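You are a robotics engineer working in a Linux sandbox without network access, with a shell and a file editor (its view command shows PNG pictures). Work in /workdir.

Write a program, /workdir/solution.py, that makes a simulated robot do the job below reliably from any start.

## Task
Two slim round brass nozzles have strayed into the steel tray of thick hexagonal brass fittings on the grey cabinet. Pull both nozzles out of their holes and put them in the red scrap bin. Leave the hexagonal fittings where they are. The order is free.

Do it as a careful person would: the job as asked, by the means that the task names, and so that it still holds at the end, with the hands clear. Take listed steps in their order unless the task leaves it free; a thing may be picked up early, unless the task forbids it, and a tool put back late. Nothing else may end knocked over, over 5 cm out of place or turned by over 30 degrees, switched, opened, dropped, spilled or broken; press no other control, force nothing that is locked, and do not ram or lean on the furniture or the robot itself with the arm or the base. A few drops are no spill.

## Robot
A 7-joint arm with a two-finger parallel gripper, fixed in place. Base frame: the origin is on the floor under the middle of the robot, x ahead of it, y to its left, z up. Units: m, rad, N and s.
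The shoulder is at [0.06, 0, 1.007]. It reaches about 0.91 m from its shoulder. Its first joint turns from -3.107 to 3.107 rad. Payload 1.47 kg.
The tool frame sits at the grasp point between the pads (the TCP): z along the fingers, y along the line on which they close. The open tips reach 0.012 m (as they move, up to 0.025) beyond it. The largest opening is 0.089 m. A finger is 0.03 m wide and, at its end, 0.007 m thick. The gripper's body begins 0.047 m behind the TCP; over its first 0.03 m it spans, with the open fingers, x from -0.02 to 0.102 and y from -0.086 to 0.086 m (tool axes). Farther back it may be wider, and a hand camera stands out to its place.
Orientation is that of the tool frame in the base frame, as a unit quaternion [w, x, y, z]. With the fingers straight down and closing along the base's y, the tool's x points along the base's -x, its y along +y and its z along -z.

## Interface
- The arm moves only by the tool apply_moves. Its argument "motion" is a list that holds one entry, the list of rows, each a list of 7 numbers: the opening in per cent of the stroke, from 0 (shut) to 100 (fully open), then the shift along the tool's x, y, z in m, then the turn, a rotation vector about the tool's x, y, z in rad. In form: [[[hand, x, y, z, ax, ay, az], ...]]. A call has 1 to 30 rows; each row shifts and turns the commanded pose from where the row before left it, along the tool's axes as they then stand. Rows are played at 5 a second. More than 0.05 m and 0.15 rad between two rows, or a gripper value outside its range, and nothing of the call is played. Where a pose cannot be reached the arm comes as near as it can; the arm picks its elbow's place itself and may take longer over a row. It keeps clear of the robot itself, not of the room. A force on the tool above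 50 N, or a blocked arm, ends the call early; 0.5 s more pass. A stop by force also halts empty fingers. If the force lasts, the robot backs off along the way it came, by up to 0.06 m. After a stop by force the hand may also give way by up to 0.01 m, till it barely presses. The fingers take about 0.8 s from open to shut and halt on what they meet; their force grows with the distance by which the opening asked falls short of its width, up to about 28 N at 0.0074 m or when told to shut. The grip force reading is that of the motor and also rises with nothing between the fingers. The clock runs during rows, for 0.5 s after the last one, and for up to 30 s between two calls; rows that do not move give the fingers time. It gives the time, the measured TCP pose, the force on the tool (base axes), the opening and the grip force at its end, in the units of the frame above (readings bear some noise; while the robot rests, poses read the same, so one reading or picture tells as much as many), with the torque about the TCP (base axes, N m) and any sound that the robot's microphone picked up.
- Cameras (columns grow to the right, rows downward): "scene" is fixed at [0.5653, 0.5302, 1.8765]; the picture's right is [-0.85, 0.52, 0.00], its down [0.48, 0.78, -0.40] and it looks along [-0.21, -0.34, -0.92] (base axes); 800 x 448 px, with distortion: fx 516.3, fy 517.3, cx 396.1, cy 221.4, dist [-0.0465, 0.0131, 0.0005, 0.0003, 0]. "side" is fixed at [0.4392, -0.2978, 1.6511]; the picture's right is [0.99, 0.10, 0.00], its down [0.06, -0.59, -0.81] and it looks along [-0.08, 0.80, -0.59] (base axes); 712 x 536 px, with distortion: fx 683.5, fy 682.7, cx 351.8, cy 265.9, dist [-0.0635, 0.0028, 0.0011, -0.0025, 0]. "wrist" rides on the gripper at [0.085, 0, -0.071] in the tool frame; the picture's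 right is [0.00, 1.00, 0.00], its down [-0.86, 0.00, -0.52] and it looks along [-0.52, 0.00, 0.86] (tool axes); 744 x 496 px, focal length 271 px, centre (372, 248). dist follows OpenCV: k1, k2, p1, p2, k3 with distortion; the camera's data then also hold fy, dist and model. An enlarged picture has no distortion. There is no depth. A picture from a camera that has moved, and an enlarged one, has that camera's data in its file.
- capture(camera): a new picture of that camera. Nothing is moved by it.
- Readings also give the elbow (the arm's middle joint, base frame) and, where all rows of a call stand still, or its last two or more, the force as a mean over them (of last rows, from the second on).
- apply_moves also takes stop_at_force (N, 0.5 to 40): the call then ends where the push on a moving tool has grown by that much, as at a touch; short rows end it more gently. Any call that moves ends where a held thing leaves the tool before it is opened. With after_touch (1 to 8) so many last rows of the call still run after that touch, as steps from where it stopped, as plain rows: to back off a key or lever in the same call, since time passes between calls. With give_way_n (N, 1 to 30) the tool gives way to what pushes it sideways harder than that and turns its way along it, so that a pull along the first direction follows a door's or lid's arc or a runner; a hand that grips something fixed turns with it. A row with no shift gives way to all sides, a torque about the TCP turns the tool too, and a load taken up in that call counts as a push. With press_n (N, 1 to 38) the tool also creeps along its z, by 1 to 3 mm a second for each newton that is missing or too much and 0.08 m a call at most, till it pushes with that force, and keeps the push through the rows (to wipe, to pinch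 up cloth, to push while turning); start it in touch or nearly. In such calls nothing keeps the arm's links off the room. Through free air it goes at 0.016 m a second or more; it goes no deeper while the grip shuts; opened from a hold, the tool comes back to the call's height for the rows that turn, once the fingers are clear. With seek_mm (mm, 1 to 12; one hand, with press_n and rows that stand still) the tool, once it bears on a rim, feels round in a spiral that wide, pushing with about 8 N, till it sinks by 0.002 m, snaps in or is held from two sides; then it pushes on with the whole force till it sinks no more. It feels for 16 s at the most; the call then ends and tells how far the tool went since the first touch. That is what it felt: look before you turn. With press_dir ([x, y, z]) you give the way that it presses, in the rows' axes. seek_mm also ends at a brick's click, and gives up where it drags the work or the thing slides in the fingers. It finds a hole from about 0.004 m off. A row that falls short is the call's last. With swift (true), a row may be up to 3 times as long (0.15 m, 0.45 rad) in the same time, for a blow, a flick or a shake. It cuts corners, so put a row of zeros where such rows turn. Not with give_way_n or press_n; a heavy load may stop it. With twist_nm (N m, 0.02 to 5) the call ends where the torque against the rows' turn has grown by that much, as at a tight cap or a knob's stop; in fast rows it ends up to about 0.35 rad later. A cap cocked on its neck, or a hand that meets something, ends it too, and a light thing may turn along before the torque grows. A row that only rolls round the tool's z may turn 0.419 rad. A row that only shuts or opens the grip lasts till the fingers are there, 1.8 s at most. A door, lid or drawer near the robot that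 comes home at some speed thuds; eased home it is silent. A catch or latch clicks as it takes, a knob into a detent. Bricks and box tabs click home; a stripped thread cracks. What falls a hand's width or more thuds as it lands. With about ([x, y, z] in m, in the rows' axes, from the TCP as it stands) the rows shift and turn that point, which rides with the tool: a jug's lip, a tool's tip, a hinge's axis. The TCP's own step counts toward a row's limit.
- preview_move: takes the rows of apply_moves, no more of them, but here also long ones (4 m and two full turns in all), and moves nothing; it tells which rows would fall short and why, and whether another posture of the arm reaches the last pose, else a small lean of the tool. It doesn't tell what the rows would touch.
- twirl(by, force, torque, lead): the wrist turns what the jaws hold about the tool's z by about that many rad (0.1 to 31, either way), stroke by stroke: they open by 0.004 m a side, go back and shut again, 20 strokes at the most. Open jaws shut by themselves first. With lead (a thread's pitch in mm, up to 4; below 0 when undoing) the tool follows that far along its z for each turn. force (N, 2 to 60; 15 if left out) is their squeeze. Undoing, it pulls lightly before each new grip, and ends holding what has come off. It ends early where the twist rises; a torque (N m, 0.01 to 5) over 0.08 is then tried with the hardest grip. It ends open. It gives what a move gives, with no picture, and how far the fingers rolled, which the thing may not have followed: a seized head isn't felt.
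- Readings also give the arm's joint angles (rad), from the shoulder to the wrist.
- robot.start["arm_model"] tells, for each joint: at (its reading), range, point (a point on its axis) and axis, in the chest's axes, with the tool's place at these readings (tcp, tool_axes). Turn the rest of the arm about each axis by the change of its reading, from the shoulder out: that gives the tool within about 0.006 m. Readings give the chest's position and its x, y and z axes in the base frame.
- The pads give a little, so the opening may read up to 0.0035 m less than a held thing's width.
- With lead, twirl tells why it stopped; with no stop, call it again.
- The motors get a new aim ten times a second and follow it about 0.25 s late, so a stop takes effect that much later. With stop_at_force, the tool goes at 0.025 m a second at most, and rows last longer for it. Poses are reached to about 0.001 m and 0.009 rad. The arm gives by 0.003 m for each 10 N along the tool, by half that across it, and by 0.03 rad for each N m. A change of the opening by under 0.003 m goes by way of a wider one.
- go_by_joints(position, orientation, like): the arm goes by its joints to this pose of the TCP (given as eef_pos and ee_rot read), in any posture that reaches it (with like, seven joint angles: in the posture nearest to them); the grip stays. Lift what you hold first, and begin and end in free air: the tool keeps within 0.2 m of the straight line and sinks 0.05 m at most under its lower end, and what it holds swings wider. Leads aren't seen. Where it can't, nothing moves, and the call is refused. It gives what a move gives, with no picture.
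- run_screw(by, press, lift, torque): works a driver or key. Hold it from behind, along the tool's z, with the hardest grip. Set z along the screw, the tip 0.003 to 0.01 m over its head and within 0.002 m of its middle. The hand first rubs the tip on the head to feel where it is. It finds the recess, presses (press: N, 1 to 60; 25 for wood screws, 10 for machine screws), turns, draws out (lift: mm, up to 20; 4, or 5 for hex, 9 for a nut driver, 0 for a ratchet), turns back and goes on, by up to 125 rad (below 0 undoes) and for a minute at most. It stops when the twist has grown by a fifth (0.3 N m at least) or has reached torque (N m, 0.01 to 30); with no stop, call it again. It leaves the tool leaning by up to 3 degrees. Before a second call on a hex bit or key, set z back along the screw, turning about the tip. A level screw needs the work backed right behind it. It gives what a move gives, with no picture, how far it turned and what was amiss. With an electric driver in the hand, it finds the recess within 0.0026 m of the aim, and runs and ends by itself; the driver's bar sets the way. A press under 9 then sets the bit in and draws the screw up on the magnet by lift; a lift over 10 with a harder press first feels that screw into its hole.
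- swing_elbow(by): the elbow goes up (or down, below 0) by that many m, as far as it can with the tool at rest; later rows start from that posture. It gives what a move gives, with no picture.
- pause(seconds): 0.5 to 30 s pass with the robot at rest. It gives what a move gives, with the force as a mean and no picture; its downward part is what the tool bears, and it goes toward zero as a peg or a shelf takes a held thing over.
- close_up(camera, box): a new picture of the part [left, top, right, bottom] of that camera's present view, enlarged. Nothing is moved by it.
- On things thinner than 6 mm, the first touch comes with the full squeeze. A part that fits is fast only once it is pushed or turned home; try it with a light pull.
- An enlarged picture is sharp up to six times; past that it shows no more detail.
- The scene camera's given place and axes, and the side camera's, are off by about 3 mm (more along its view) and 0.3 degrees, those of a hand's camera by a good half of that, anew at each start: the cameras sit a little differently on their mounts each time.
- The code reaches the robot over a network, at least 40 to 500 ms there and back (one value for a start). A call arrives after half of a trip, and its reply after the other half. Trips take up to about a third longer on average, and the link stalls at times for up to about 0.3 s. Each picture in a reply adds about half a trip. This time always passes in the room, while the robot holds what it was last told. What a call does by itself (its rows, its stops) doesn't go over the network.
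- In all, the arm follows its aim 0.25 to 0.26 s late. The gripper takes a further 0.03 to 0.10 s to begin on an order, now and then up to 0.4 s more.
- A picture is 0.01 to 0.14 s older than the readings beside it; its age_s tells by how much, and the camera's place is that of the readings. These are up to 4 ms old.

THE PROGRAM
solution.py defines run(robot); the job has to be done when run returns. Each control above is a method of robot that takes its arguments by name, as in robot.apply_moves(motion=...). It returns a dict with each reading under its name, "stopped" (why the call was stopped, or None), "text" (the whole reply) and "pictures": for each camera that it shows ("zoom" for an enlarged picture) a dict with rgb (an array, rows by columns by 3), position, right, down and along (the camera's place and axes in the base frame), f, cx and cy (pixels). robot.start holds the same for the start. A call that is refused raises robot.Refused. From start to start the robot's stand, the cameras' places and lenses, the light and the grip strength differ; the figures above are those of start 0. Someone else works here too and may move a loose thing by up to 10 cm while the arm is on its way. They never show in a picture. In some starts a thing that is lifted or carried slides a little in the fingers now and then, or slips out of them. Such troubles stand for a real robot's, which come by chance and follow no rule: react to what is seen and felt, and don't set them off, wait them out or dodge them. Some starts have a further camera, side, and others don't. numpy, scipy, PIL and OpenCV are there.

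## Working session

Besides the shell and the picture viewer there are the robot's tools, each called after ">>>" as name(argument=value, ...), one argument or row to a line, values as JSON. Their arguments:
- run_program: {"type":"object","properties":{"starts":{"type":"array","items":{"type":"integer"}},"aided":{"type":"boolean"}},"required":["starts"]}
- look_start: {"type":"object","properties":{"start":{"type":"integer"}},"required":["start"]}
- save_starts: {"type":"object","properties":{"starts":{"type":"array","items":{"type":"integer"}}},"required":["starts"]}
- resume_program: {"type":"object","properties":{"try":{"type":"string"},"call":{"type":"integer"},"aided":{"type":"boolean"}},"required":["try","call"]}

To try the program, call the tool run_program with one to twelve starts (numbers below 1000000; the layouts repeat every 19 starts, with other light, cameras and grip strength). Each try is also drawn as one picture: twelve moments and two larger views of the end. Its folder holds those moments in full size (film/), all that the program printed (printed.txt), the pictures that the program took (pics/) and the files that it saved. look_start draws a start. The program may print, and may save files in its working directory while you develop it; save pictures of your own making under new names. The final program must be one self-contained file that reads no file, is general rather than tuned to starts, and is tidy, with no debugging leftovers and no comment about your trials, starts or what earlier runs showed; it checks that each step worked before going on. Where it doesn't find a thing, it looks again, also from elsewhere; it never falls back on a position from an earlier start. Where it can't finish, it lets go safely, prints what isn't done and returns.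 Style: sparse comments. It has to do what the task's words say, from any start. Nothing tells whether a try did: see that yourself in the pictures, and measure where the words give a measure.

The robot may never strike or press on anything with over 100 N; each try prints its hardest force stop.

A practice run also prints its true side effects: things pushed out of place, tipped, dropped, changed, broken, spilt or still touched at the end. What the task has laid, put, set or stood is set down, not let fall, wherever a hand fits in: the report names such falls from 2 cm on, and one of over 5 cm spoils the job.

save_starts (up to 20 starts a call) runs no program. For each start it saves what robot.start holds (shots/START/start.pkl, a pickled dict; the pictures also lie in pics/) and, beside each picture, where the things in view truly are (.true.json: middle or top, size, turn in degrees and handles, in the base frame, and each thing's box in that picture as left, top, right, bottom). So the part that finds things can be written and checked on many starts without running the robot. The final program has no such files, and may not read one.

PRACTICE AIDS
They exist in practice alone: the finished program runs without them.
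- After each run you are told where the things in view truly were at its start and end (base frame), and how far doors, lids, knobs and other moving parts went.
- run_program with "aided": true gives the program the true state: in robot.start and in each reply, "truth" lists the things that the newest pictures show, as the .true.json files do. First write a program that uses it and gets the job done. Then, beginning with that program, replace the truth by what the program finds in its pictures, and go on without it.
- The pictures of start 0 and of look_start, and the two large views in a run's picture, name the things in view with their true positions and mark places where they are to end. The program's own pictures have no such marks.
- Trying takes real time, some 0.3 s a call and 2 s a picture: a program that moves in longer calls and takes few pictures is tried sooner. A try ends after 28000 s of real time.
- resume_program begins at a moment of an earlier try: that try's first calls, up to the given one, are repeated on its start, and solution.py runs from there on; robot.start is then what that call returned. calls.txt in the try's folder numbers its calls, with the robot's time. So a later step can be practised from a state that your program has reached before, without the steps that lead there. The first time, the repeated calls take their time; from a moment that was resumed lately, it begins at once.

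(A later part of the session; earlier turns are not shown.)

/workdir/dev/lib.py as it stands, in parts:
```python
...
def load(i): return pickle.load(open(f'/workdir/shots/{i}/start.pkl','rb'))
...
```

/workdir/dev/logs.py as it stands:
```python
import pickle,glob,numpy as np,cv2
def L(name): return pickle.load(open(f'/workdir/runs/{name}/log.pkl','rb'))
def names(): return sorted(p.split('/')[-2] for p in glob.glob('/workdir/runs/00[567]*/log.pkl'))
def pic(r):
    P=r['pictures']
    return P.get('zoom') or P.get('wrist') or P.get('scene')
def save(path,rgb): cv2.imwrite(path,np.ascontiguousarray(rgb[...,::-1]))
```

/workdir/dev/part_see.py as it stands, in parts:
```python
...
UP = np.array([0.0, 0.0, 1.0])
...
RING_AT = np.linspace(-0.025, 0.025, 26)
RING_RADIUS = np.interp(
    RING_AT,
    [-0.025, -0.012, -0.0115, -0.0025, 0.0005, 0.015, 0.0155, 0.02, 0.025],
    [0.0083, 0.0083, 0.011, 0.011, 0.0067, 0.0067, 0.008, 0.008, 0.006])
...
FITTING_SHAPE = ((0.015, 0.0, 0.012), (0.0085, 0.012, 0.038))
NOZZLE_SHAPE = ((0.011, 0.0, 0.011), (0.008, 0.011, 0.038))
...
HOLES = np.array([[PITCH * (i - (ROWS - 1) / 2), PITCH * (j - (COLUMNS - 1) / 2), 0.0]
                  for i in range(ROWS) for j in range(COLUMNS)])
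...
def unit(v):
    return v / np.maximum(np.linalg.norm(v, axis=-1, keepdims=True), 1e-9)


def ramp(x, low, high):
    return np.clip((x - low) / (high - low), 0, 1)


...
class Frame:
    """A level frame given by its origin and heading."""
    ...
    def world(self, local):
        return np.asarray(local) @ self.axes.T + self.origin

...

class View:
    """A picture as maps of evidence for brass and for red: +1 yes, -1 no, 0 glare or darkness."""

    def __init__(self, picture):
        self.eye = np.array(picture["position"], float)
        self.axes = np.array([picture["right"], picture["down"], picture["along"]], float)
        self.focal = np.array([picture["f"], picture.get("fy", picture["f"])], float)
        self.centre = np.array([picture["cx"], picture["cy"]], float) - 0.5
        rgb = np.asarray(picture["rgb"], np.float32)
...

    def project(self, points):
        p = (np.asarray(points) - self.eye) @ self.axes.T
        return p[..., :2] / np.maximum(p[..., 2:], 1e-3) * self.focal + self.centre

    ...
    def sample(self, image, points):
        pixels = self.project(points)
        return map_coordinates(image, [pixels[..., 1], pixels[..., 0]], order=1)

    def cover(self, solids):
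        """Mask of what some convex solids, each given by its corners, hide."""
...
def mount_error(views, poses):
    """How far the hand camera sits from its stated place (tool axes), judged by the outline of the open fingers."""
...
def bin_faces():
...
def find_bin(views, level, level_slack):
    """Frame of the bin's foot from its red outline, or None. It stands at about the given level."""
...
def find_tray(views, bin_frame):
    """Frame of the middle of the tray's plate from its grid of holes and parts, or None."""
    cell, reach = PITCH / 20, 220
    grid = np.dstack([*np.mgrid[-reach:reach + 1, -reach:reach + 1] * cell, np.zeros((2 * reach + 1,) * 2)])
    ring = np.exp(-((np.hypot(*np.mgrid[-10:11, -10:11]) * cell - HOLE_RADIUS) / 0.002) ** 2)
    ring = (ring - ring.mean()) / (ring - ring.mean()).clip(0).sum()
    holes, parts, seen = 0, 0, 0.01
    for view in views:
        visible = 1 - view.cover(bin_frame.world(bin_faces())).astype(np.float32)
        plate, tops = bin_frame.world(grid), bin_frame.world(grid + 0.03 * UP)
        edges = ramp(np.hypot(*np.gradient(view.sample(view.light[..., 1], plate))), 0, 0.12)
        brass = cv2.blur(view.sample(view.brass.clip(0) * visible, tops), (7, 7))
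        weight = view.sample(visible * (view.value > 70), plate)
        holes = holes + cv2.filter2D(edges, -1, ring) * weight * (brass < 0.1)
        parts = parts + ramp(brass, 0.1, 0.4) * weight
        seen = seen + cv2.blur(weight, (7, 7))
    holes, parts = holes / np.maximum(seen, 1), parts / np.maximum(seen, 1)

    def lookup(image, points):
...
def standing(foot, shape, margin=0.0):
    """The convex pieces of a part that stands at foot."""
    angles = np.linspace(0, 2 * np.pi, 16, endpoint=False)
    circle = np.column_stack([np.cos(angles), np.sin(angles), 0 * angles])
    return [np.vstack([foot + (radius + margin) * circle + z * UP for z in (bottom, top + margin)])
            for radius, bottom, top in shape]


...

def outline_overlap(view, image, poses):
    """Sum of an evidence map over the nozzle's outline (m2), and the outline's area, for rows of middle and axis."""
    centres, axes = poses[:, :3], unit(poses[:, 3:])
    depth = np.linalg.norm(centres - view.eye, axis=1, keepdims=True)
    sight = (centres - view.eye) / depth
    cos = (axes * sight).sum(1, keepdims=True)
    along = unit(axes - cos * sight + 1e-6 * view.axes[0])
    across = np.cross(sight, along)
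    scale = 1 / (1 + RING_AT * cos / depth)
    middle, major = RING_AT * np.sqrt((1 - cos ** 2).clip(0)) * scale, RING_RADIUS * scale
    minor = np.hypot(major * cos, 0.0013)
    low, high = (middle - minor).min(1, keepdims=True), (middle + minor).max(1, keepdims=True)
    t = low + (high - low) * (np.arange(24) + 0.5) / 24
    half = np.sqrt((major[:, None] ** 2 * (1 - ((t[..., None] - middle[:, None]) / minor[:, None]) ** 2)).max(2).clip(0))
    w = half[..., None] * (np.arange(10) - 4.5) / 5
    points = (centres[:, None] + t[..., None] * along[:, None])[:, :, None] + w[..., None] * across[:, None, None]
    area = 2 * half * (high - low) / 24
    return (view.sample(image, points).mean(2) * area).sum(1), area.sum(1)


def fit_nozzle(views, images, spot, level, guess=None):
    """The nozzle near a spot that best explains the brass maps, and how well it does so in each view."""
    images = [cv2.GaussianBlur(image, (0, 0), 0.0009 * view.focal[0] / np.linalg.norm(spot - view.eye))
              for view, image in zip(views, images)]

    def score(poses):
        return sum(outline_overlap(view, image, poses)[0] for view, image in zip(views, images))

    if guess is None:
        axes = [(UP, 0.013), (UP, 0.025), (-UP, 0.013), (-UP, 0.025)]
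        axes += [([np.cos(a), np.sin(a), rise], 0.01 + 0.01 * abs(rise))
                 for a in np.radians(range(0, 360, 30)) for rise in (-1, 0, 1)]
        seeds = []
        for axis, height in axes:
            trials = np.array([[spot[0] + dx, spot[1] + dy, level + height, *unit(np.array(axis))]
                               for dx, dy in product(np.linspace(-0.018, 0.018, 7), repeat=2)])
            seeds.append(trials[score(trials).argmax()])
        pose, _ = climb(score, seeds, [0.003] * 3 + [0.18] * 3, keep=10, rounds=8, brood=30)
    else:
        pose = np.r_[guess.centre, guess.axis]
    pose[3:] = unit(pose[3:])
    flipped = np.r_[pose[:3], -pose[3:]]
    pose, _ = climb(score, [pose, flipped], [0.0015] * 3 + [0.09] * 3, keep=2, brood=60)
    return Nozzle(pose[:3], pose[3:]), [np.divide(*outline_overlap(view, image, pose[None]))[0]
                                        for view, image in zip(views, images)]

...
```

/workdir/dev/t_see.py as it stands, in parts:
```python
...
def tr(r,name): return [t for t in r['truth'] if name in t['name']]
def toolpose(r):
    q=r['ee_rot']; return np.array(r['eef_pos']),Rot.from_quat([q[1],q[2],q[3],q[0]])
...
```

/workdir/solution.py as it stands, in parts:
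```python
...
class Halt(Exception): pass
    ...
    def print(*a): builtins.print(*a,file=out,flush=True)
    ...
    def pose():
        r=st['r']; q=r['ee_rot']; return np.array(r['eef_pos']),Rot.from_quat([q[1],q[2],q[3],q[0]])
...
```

View /tmp/a.png

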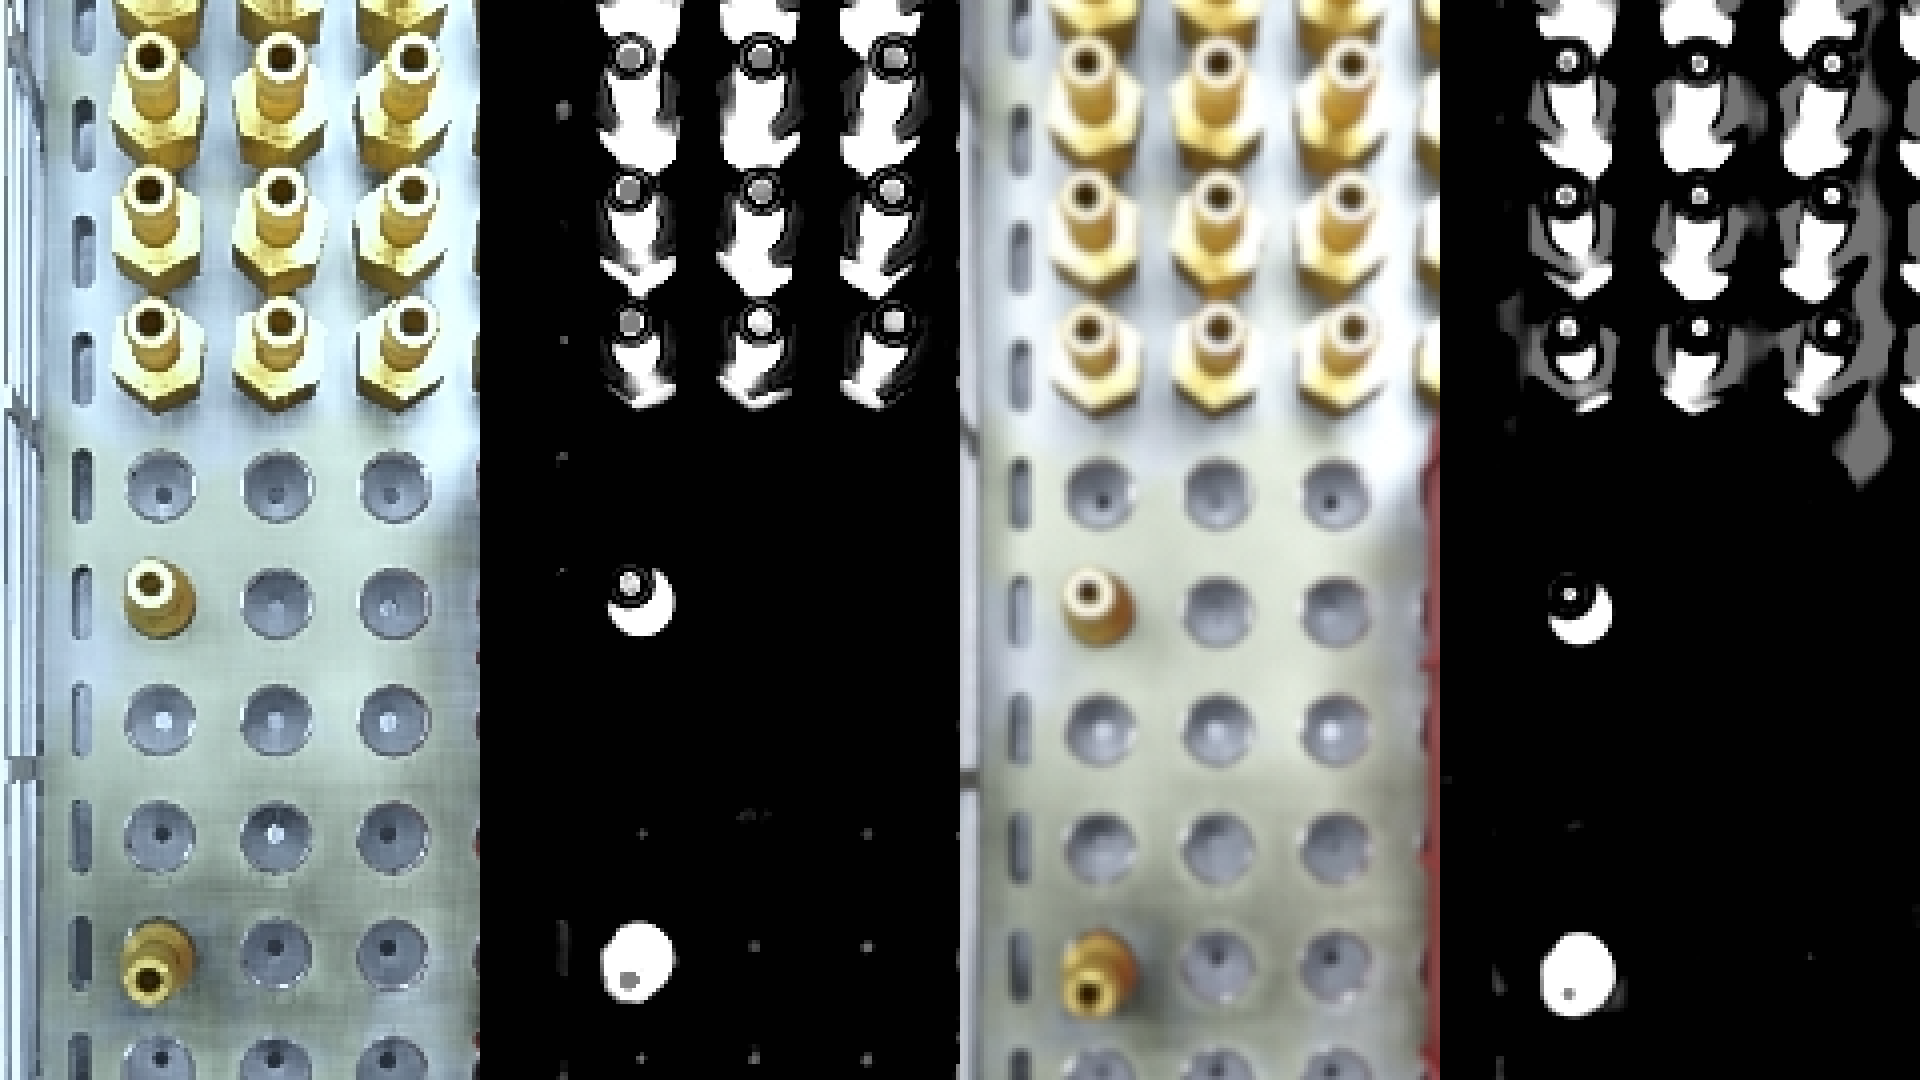

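```bash
cd /workdir/dev && cat > lab.py <<'E'
from t_see import *
import pickle
out=[]
for n in names()[:-1]:
    l=dict(L(n)); K=('survey1','survey2'); V=[View(pic(l[k])) for k in K]; P=[toolpose(l[k]) for k in K]
    e=mount_error(V,P)
    for v,p in zip(V,P): v.eye+=p[1].apply(e)
    N=sorted([np.array(t['centre']) for t in tr(l['survey2'],'noz')],key=lambda c:c[0]); F=Frame(N[0][0],N[0][1],.966,np.pi/4)
    B=Frame(*F.world([.054,-.171,0]),np.pi/4)
    for v,k in zip(V,K):
        rgb=cv2.GaussianBlur(pic(l[k])['rgb'].astype(np.float32),(0,0),.6)
        lg=np.log(rgb+20); rg,gb=lg[...,0]-lg[...,1],lg[...,1]-lg[...,2]
        grey=(abs(rg)<.2)&(abs(gb)<.2)&(rgb[...,1]>60)&(rgb.max(2)<240); wb=np.array([np.median(rg[grey]),np.median(gb[grey])])
        fits=[F.world([.037*i,-.037*j,0]) for i in range(5,9) for j in range(5)]
        allf=[F.world([.037*i,-.037*j,0]) for i in range(5,11) for j in range(7)]
        nz=[F.world([u,0,0]) for u in(0,.111)]
        hid=cv2.dilate(v.cover(B.world(bin_faces()))|(cv2.blur(v.value,(5,5))<70),np.ones((7,7),np.uint8))>0
        pos_n=v.cover([s for f in nz for s in standing(f,((.01,0,.01),(.006,.01,.037)))])>0
        pos_f=v.cover([s for f in fits for s in standing(f,((.012,0,.011),(.006,.01,.037)))])>0
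        neg=(v.cover([F.world([[-.06,.04,0],[.3,.04,0],[.3,-.1,0],[-.06,-.1,0]])])>0)&~(v.cover([s for f in allf for s in standing(f,FITTING_SHAPE,.002)]+[s for f in nz for s in standing(f,NOZZLE_SHAPE,.002)])>0)
        out.append((n,wb,[rgb[m&~hid] for m in(pos_n,pos_f,neg)]))
pickle.dump(out,open('/tmp/lab.pkl','wb'))
E
python lab.py && cat > lab2.py <<'E'
import pickle,numpy as np,cv2
D=pickle.load(open('/tmp/lab.pkl','rb'))
def bal(x,wb,k=1):
    d=(wb-[-.07,-.10])*k*1.15
    return x*np.exp([-d[0],0,d[1]])
tiles=[]
for k in(0,1):
  row=[]
  for f in(lambda x:(x[:,0]+x[:,1])/2-x[:,2],lambda x:x[:,0]-x[:,2],lambda x:x[:,1]-x[:,2]):
    im=np.zeros((280,200,3),np.float32)
    for n,wb,C in D:
        for c,x in enumerate(C):
            x=bal(x,wb,k); np.add.at(im[...,[1,2,0][c]],((279-x[:,1]).clip(0,279).astype(int),(f(x)+50).clip(0,199).astype(int)),1)
    im=np.log1p(im); im/=im.max((0,1)); im[:,50::25]+=.25; im[29::50]+=.25
    row.append(cv2.resize((im*255).clip(0,255).astype(np.uint8),None,fx=3,fy=2,interpolation=cv2.INTER_NEAREST))
  tiles.append(np.hstack(row))
cv2.imwrite('/tmp/a.png',np.vstack(tiles))
E
python lab2.py
```

```text
(no output)
```

View /tmp/a.png

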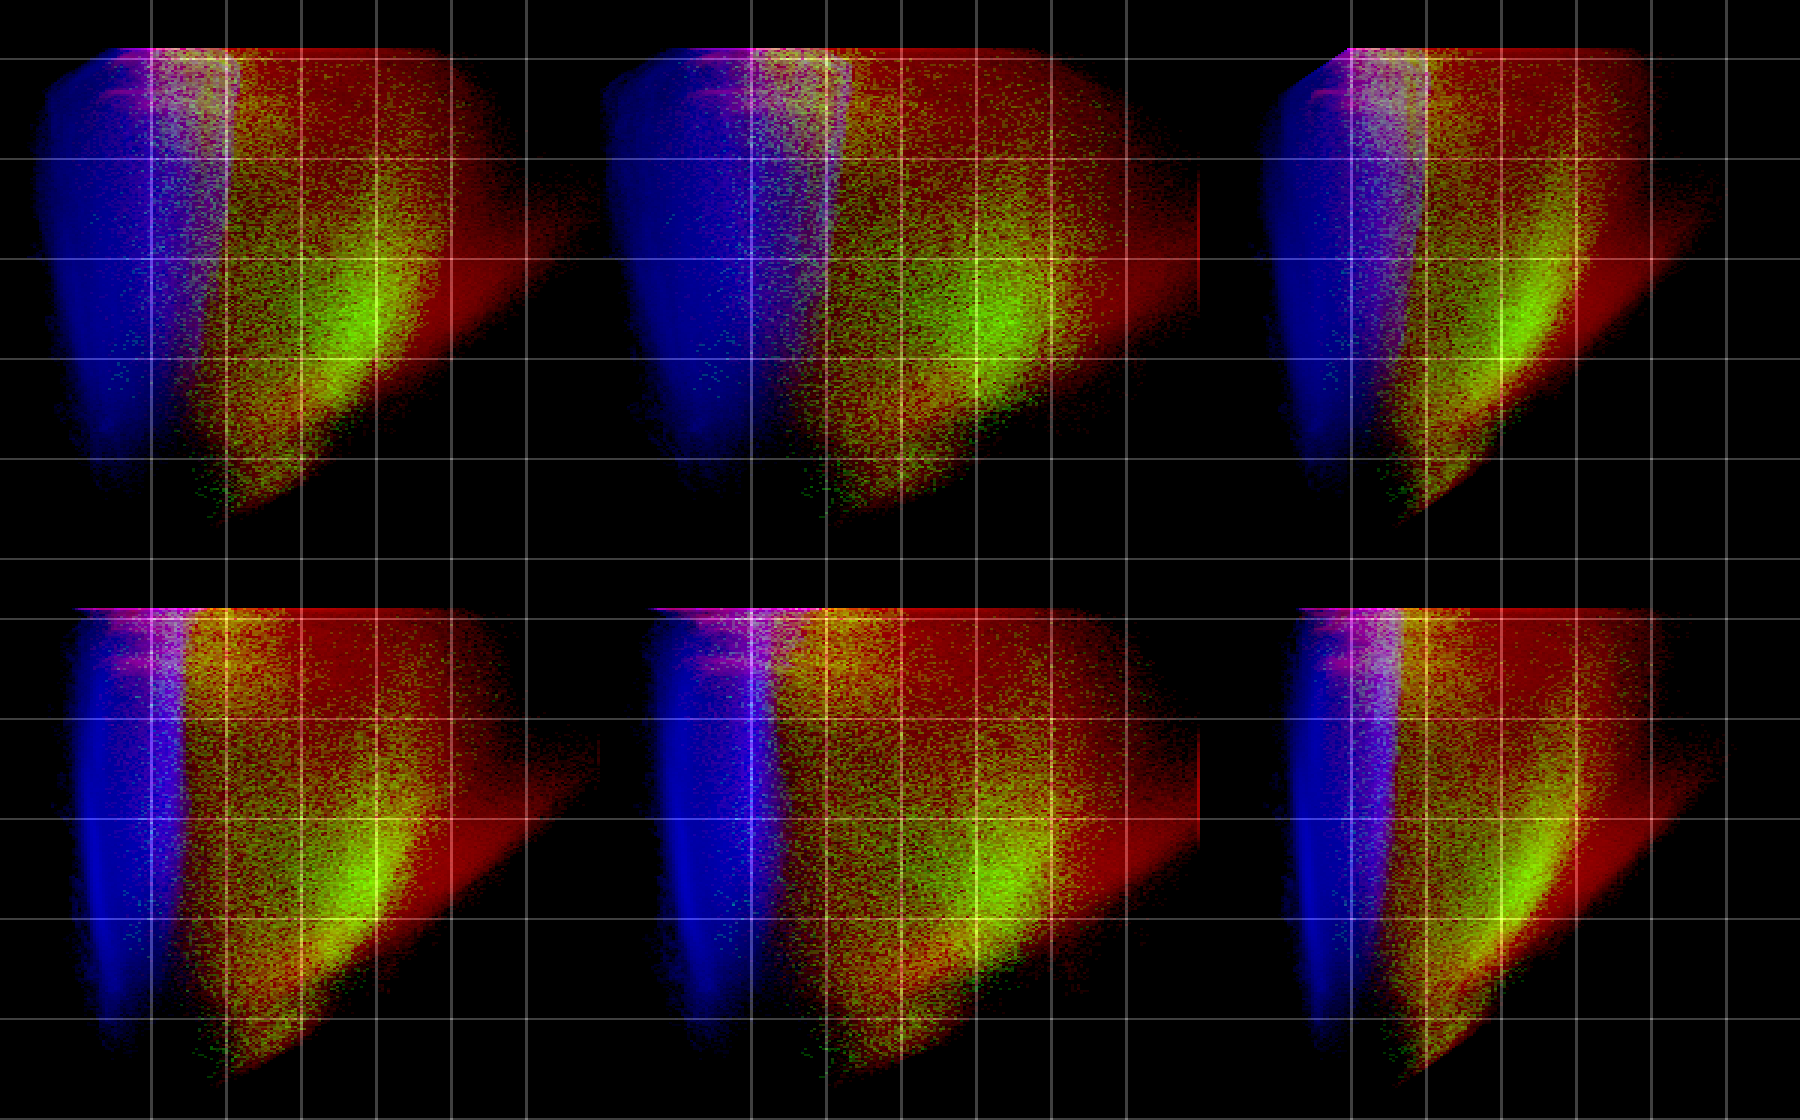

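```bash
cd /workdir/dev && python - <<'E'
s=open('part_see.py').read()
a=s.index('class View'); b=s.index('    def project')
s=s[:a]+'''def colour_gains(rgb):
    """Channel gains that take a camera's colour cast out, so that the workshop's greys are slightly blue."""
    light = np.log(cv2.blur(rgb.astype(np.float32), (3, 3)) + 20).reshape(-1, 3)
    tint = light - light[:, 1:2]
    grey = (abs(tint).max(1) < 0.2) & (light[:, 1] > np.log(80)) & (light.max(1) < np.log(260))
    if grey.sum() < 1000:
        return np.ones(3, np.float32)
    return np.exp(1.15 * (np.array([-0.07, 0, 0.1]) - np.median(tint[grey], axis=0))).astype(np.float32)


class View:
    """A picture as maps of evidence for brass and for red: +1 yes, -1 no, near 0 in glare or darkness."""

    def __init__(self, picture, gains=None):
        self.eye = np.array(picture["position"], float)
        self.axes = np.array([picture["right"], picture["down"], picture["along"]], float)
        self.focal = np.array([picture["f"], picture.get("fy", picture["f"])], float)
        self.centre = np.array([picture["cx"], picture["cy"]], float) - 0.5
        rgb = np.asarray(picture["rgb"], np.float32)
        if picture.get("dist") is not None:
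            lens = np.array([[self.focal[0], 0, self.centre[0]], [0, self.focal[1], self.centre[1]], [0, 0, 1]])
            rgb = cv2.undistort(rgb, lens, np.array(picture["dist"], float))
        self.gains = colour_gains(rgb) if gains is None else gains
        rgb = cv2.GaussianBlur(rgb, (0, 0), 0.6) * self.gains
        r, g, b = rgb.transpose(2, 0, 1)
        self.value = rgb.max(2)
        lit = ramp(self.value, 55, 85)
        red = ramp((r + 20) / (g + 20), 1.2, 1.45) * ramp((g + 20) / (b + 20), 1.25, 1.1)
        brass = ramp(r - b, 6, 24) * ramp(0.93 * g - b, -5, 7)
        glare = ramp(r, 205, 230) * ramp(g, 205, 230)
        self.brass = lit * (brass - (1 - brass) * (1 - 0.85 * glare))
        self.red = red - (1 - red) * (0.2 + 0.8 * lit)

'''+s[b:]
s=s.replace("view.sample(view.light[..., 1], plate)","view.sample(np.log(view.value + 20), plate)")
s=s.replace("def outline_overlap(view, image, poses):","def outline_overlap(view, image, poses, level):")
s=s.replace('''    middle, major = RING_AT * np.sqrt((1 - cos ** 2).clip(0)) * scale, RING_RADIUS * scale
''','''    exposed = centres[:, 2:] + RING_AT * axes[:, 2:] > level - 0.002
    middle, major = RING_AT * np.sqrt((1 - cos ** 2).clip(0)) * scale, RING_RADIUS * scale * exposed
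''')
s=s.replace('''        return sum(outline_overlap(view, image, poses)[0] for view, image in zip(views, images))
''','''        rise = unit(poses[:, 3:])[:, 2:]
        lowest = (poses[:, 2:3] + RING_AT * rise - RING_RADIUS * np.sqrt((1 - rise ** 2).clip(0))).min(1) - level
        sunk = (-lowest - 0.004 - 0.008 * abs(rise[:, 0]) ** 3).clip(0)
        overlap = np.mean([outline_overlap(view, image, poses, level)[0] for view, image in zip(views, images)], 0)
        return overlap - 0.03 * sunk - 0.003 * lowest.clip(0)
''')
s=s.replace("np.divide(*outline_overlap(view, image, pose[None]))","np.divide(*outline_overlap(view, image, pose[None], level))")
open('part_see.py','w').write(s)
E
python t_see.py 1 3
```

```text
1 [-1.8  1.2  2.7] 0.62 [-1.3  0.9 -0.  -0.3] [ 0.9 -0.1 -0.  -0.3] [0.89 0.83] [ 0.4 -1.2  0.5] [ 0.06 -0.01  1.  ] [0.74 0.86] [2.7 1.2 0.9]
16 [-2.7 -0.4  3.1] 0.64 [-1.1  0.8 -0.2 -0. ] [ 0.8  0.3 -0.2 -0. ] [0.9  0.85] [ 0.6 -0.8  0.5] [0.08 0.05 1.  ] [0.8  0.92] [2.5 0.8 0.9]
2 [ 0.4 -1.1  2.4] 0.64 [-2.3  0.5  0.1 -0.2] [-1.9 -0.3  0.1 -0.2] [0.88 0.84] [-0.8 -1.7  0.8] [ 0.07 -0.01  1.  ] [0.69 0.86] [2.5 0.7 0.8]
6 [ 1.4  0.5 -0.7] 0.59 [-0.9  0.4 -0.5 -0.3] [ 2.   0.6 -0.5  0.2] [0.9  0.86] [ 1.2 -1.6  0.2] [0.09 0.01 1.  ] [0.75 0.71] [2.4 0.8 0.8]
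20 [-1.6  0.2  3.5] 0.57 [-0.5  0.6 -0.8 -0.2] [ 1.8  0.2 -0.8 -0. ] [0.89 0.85] [ 1.2 -1.  -0.5] [ 0.03 -0.01  1.  ] [0.81 0.89] [2.3 0.7 0.9]
23 [-1.8 -0.3  3.8] 0.56 [-2.5  0.2  0.1 -0.2] [ 0.7 -0.9  0.1 -0. ] [0.9  0.85] [ 0.  -1.9  1. ] [ 0.09 -0.05  0.99] [0.71 0.72] [2.3 0.7 0.8]
26 [ 0.2  1.1 -0.6] 0.54 [-2.3  0.7  0.6 -0.2] [-0.1 -1.5  0.6 -0.2] [0.89 0.85] [ 0.4 -1.4  0.9] [0.03 0.01 1.  ] [0.85 0.88] [2.3 0.9 0.8]
29 [ 1.2 -0.7  0.3] 0.60 [-2.3  1.2  0.  -0.5] [0.8 1.6 0.  0.1] [0.9  0.86] [ 0.4 -0.7  0.5] [0.06 0.   1.  ] [0.69 0.89] [2.3 0.8 0.9]
32 [-1.8  1.5  3.3] 0.56 [-1.9 -0.  -0.3 -0.3] [ 0.3 -1.  -0.3 -0.3] [0.9  0.85] [-0.4 -3.2  0.6] [ 0.09 -0.05  0.99] [0.78 0.8 ] [2.4 0.8 0.8]
35 [-0.8  0.2  2.1] 0.61 [-0.9  1.  -1.2 -0.3] [ 1.7  2.1 -1.2  0.2] [0.89 0.88] [ 0.5 -0.9 -0.3] [ 0.09 -0.05  0.99] [0.76 0.71] [2.6 1.1 1.3]
38 [ 0.   0.4 -0.2] 0.58 [-2.8  0.9  0.4 -0.1] [ 0.1 -0.4  0.4 -0. ] [0.9  0.86] [-0.2 -1.5  1.7] [ 0.09 -0.12  0.99] [0.69 0.86] [3.6 1.  1. ]
41 [ 0.1 -1.4  2.2] 0.61 [-1.   0.4  0.9 -0.4] [ 1.6 -1.9  0.9 -0.3] [0.9  0.86] [ 1.4 -1.2  1.3] [0.04 0.02 1.  ] [0.85 0.91] [2.6 0.8 1.2]
[[ 9  9  9  9  9  7  9  7  9  8  8  9  9  9]
 [ 9  9  9  9  9  9  9 17 15 15 16 15 15 14]
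 [ 9  9  8  7  9  9  9 13 13 15 11 15 13 13]
 [ 7  8  8  7  8  8  9 11 11 10  8 13 12 12]
 [ 6  7  6  8  8  7  9 13 10  9 11  6  5  6]
 [ 6  6  5  7  0  0  0  8  9  4  1  0  0  0]
 [ 0  0  0  0  0  0  0 14 12  9  0  0  0  0]
 [ 3  0  0  0  0  0  0 17 20 14  0  0  0  0]
 [ 0  0  0  0  0  0  0 31 28 21  0  0  0  0]
 [ 0  0  0  0  0  0  0 28 35 21  0  0  0  0]
 [ 0  0  0  0  0  0  0  8 24 18  0  0  0  0]
 [ 0  0  0  0  0  0  0 10 20 15  0  0  0  0]]
[[0 0 0 0 0 0 0 0 0 0 0 0 0 0 0]
 [1 0 0 0 0 0 0 0 0 0 0 0 0 0 0]
 [0 0 0 5 6 5 5 5 5 5 0 0 0 0 0]
 [0 0 0 9 9 9 9 9 9 9 0 0 0 0 0]
 [0 0 0 9 9 9 9 9 9 9 1 0 0 0 0]
 [0 0 0 9 9 9 9 9 9 9 1 0 0 0 0]
 [0 0 0 9 9 9 9 9 9 9 0 0 0 0 0]
 [0 0 0 9 9 7 9 0 0 0 0 0 0 0 0]
 [0 0 0 9 9 9 9 9 9 9 0 0 0 0 0]
 [0 0 1 9 9 8 9 9 9 9 0 0 0 0 0]
 [0 0 0 9 9 9 9 9 9 9 0 0 0 0 0]
 [0 0 0 9 9 9 9 9 9 9 0 0 0 0 0]
 [0 0 0 9 9 9 9 9 9 9 0 0 0 0 0]
 [0 0 1 3 5 6 9 9 9 9 0 0 0 0 0]
 [0 0 0 0 0 0 0 0 0 0 0 0 0 0 0]
 [0 0 0 0 0 0 0 0 0 0 0 0 0 0 0]
 [0 0 0 0 0 0 0 0 0 0 0 0 0 0 0]]
```

```bash
cd /workdir/dev && python -c "
from t_see import *
T=[]
for n,k in [('007_start41','survey2'),('007_start41','lifted'),('005_start6','survey1')]:
    l=dict(L(n)); K=('survey1','survey2'); V=[View(pic(l[kk])) for kk in K]; P=[toolpose(l[kk]) for kk in K]
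    e=mount_error(V,P); v=View(pic(l[k])); v.eye+=toolpose(l[k])[1].apply(e)
    N=sorted([np.array(t['centre']) for t in tr(l['survey2'],'noz')],key=lambda c:c[0]); F=Frame(N[0][0],N[0][1],.966,np.pi/4)
    im=cv2.resize(pic(l[k])['rgb'],None,fx=6,fy=6,interpolation=cv2.INTER_CUBIC)
    a=np.linspace(0,6.283,30); C=np.c_[np.cos(a),np.sin(a),0*a]
    for i,j in[(5,0),(6,1),(7,0),(8,2),(3,0)]:
        for r,z,c in[(.015,0,(0,0,255)),(.015,.012,(0,255,0)),(.006,.038,(255,0,0))]:
            cv2.polylines(im,[((v.project(F.world([.037*i,-.037*j,z])+r*C)*6+2.5)*16).astype(np.int32)],True,c,1,shift=4)
    x,y=(v.project(F.world([.037*6,-.037,.02]))*6).astype(int); im=np.pad(im,((500,500),(0,0),(0,0)))
    T.append(im[y:y+1150,x-320:x+320])
save('/tmp/a.png',np.hstack(T))
"
```

```text
(no output)
```

View /tmp/a.png

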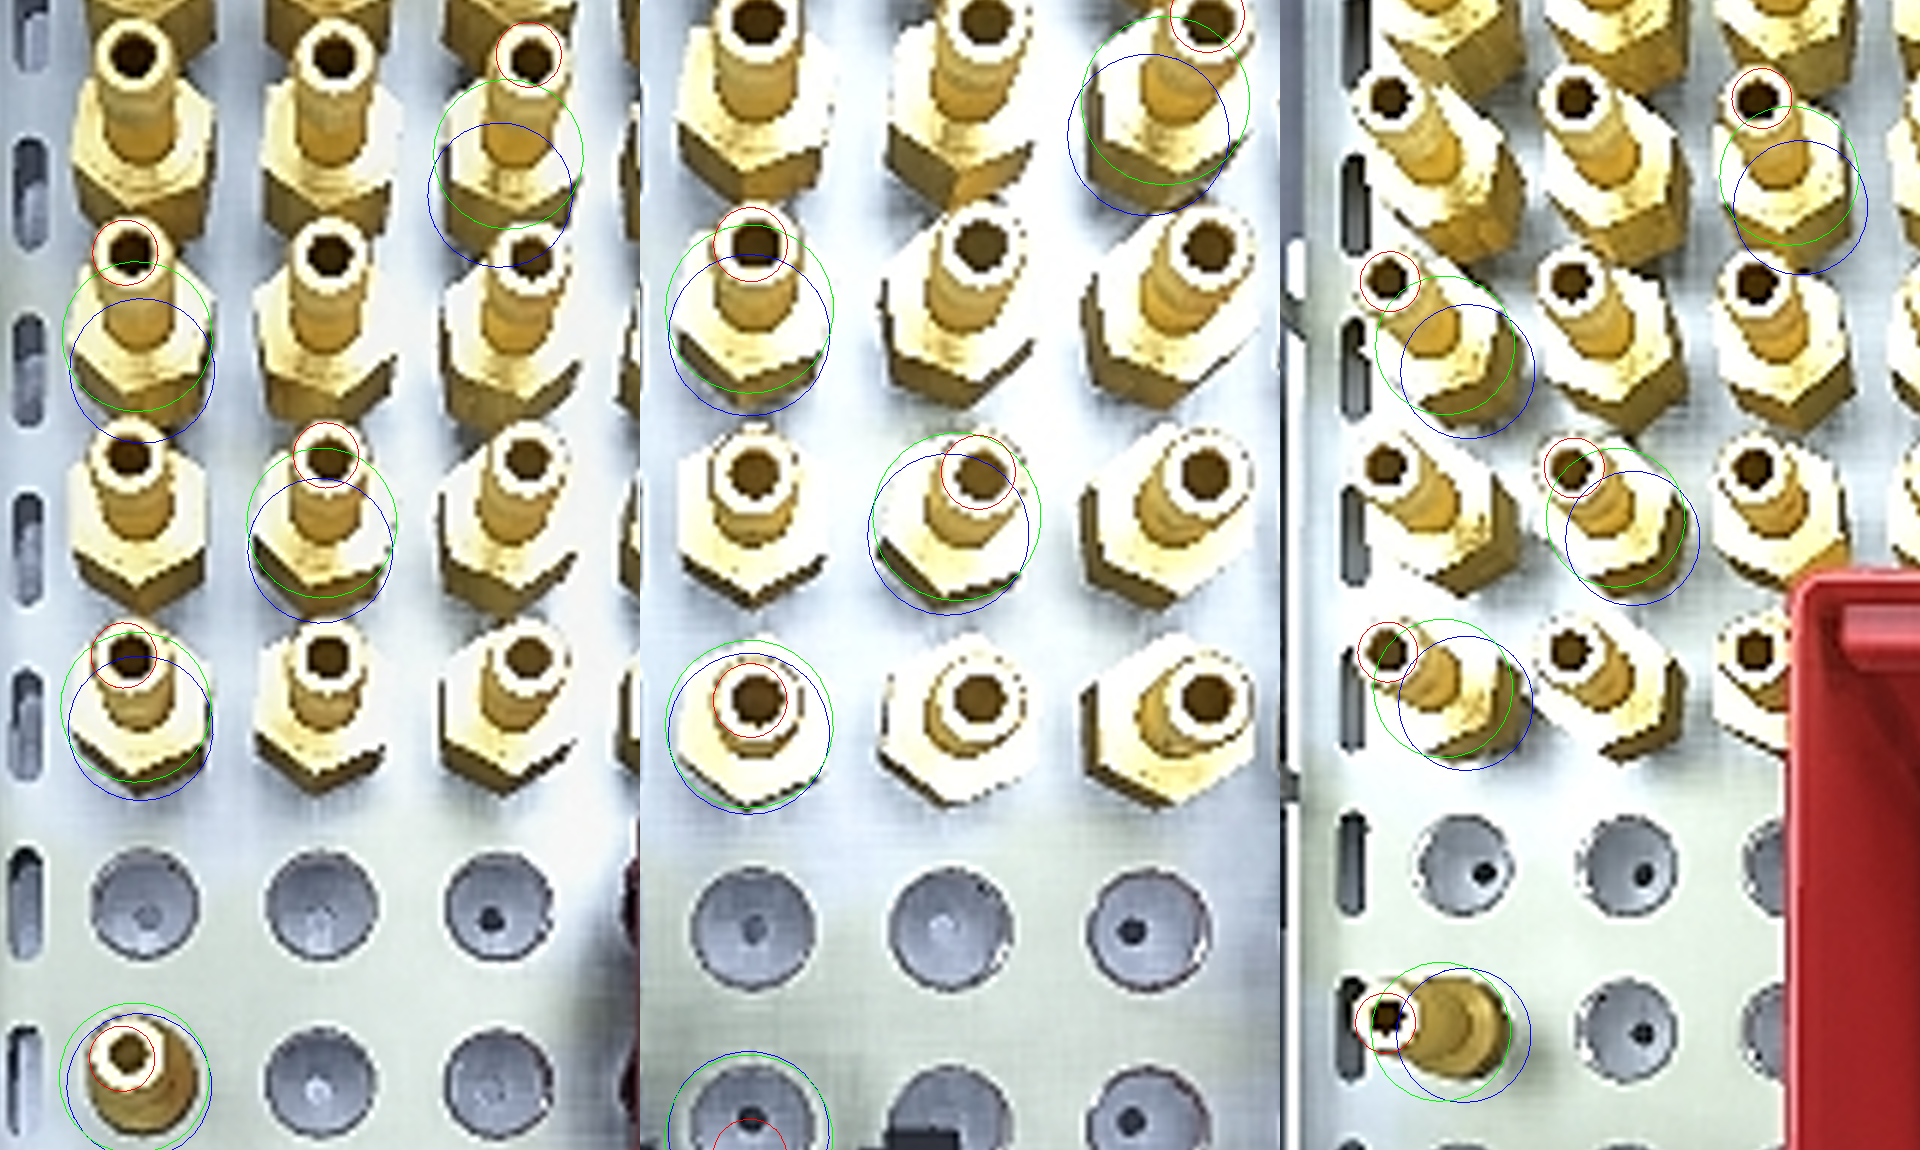

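```bash
cd /workdir/dev && cat > prep.py <<'E'
from t_see import *
import pickle
out={}
for n in names()[:-1]:
    l=dict(L(n)); K=('survey1','survey2'); V=[View(pic(l[k])) for k in K]; P=[toolpose(l[k]) for k in K]
    e=mount_error(V,P)
    for v,p in zip(V,P): v.eye+=p[1].apply(e)
    b=find_bin(V,.975,.006); t=find_tray(V,b)
    out[n]=(e,np.r_[b.origin,b.yaw],np.r_[t.origin,t.yaw])
pickle.dump(out,open('/tmp/prep.pkl','wb'))
E
python prep.py; cat > t_hex.py <<'E'
from t_see import *
import pickle
PR=pickle.load(open('/tmp/prep.pkl','rb'))
def votes(views,tray,bin_frame,R,m,g):
    votes = np.zeros((len(HOLES), 2))
    ring = np.array([[R * np.cos(a), R * np.sin(a), z] for a in np.radians(range(0, 360, 15)) for z in (0.003, 0.012)])
    points = tray.world(HOLES)[:, None] + ring
    for view in views:
        ray = view.eye - points
        clear = np.all([np.linalg.norm(ring + (z - ring[:, 2:]) * ray / ray[..., 2:] - z * UP, axis=2) > radius + m
                        for radius, *heights in NOZZLE_SHAPE for z in np.linspace(*heights, 4)], axis=0)
        seen = view.sample(view.brass * (1 - cv2.dilate(view.cover(bin_frame.world(bin_faces())), np.ones((5, 5)))), points) * clear
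        votes += np.column_stack([seen.clip(0).sum(1), (-seen - g).clip(0).sum(1)])
    return votes
D=[]
for n,(e,b,t) in PR.items():
    l=dict(L(n)); K=('survey1','survey2'); V=[View(pic(l[k])) for k in K]
    for v,k in zip(V,K): v.eye+=toolpose(l[k])[1].apply(e)
    D.append((V,Frame(*t),Frame(*b)))
for R,m,g in[(.0128,.001,.2),(.0132,.002,.2),(.0132,.002,.5),(.0136,.002,.2),(.0136,.002,.5),(.014,.0025,.5),(.0145,.003,.5)]:
    F=[]
    for V,t,b in D:
        v=votes(V,t,b,R,m,g); F.append(((v[:,0]+.5)/(v.sum(1)+1)).reshape(12,7)[:,::-1])
    F=np.array(F); print(R,m,g,'noz',np.sort(F[:,[1,4],0].ravel())[-4:].round(2),'empty',F[:,:6,1:3].max().round(2),'fit',np.sort(np.r_[F[:,7:].ravel(),F[:,6,:3].ravel()])[:6].round(2), np.sort(F[:,6,3].ravel())[:3].round(2))
E
python t_hex.py
```

```text
0.0128 0.001 0.2 noz [0.45 0.51 0.73 0.78] empty 0.1 fit [0.09 0.12 0.14 0.14 0.17 0.18] [0.08 0.12 0.12]
0.0132 0.002 0.2 noz [0.13 0.29 0.33 0.53] empty 0.5 fit [0.04 0.04 0.04 0.05 0.06 0.07] [0.14 0.17 0.18]
0.0132 0.002 0.5 noz [0.3  0.45 0.46 0.65] empty 0.5 fit [0.06 0.07 0.09 0.09 0.1  0.12] [0.21 0.29 0.3 ]
0.0136 0.002 0.2 noz [0.07 0.09 0.14 0.26] empty 0.31 fit [0.03 0.04 0.04 0.04 0.04 0.04] [0.08 0.09 0.09]
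0.0136 0.002 0.5 noz [0.11 0.19 0.22 0.53] empty 0.5 fit [0.06 0.07 0.07 0.07 0.07 0.08] [0.12 0.14 0.15]
0.014 0.0025 0.5 noz [0.09 0.1  0.14 0.44] empty 0.5 fit [0.06 0.06 0.06 0.07 0.07 0.07] [0.14 0.15 0.16]
0.0145 0.003 0.5 noz [0.07 0.1  0.1  0.48] empty 0.5 fit [0.04 0.05 0.05 0.05 0.06 0.06] [0.13 0.14 0.14]
```

```bash
cd /workdir/dev && cat >> t_hex.py <<'E'
F=np.array([((lambda v:(v[:,0]+.5)/(v.sum(1)+1))(votes(V,t,b,.0128,.001,.2))).reshape(12,7)[:,::-1] for V,t,b in D])
print(np.median(F,0)[::-1].round(2)); lo=F[:,6:,:3].reshape(len(F),-1).min(1); hi=F[:,[1,4],0].max(1)
print(lo.round(2)); print(hi.round(2))
T=[]
for i in list(np.argsort(lo)[:2])+list(np.argsort(-hi)[:2]):
    n=list(PR)[i]; V,t,b=D[i]; v=V[1]; rgb=pic(dict(L(n))['survey2'])['rgb']; print(n)
    ims=[]
    for im in(rgb,np.dstack([(v.brass*127+128).astype(np.uint8)]*3)):
        im=cv2.resize(im,None,fx=3,fy=3,interpolation=cv2.INTER_CUBIC)
        a=np.linspace(0,6.283,30); C=np.c_[np.cos(a),np.sin(a),0*a]
        for f in t.world(HOLES+[0,0,.012]): cv2.polylines(im,[((v.project(f+.0128*C)*3+1)*16).astype(np.int32)],True,(255,0,0),1,shift=4)
        ims.append(im[:980,960:1200])
    T+=ims
save('/tmp/a.png',np.hstack(T))
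E
sed -i 's/^for R,m,g in\[.*\]:/for R,m,g in[]:/' t_hex.py; python t_hex.py
```

```text
[[0.79 0.91 0.94 0.94 0.96 0.81 0.88]
 [0.92 0.95 0.91 0.96 0.98 0.96 0.95]
 [0.85 0.84 0.77 0.81 0.91 0.9  0.92]
 [0.76 0.78 0.71 0.74 0.91 0.86 0.93]
 [0.67 0.71 0.61 0.68 0.89 0.86 0.88]
 [0.75 0.76 0.48 0.75 0.5  0.5  0.5 ]
 [0.02 0.03 0.03 0.15 0.5  0.5  0.5 ]
 [0.1  0.01 0.02 0.15 0.5  0.5  0.5 ]
 [0.01 0.01 0.02 0.15 0.5  0.5  0.5 ]
 [0.01 0.01 0.02 0.18 0.5  0.5  0.5 ]
 [0.13 0.01 0.02 0.18 0.5  0.5  0.5 ]
 [0.03 0.02 0.02 0.21 0.5  0.5  0.5 ]]
[0.73 0.25 0.66 0.71 0.38 0.69 0.56 0.31 0.46 0.14 0.5  0.41 0.63 0.42 0.22 0.09 0.36 0.22 0.12 0.69 0.14 0.47 0.58 0.28 0.48 0.39 0.31 0.56 0.4  0.62 0.6  0.17 0.33 0.63 0.7 ]
[0.51 0.22 0.22 0.06 0.19 0.37 0.13 0.34 0.07 0.04 0.27 0.13 0.08 0.05 0.06 0.29 0.1  0.18 0.08 0.06 0.33 0.25 0.12 0.27 0.14 0.78 0.11 0.45 0.37 0.18 0.73 0.09 0.4  0.05 0.27]
006_start22
006_start25
007_start32
007_start37
```

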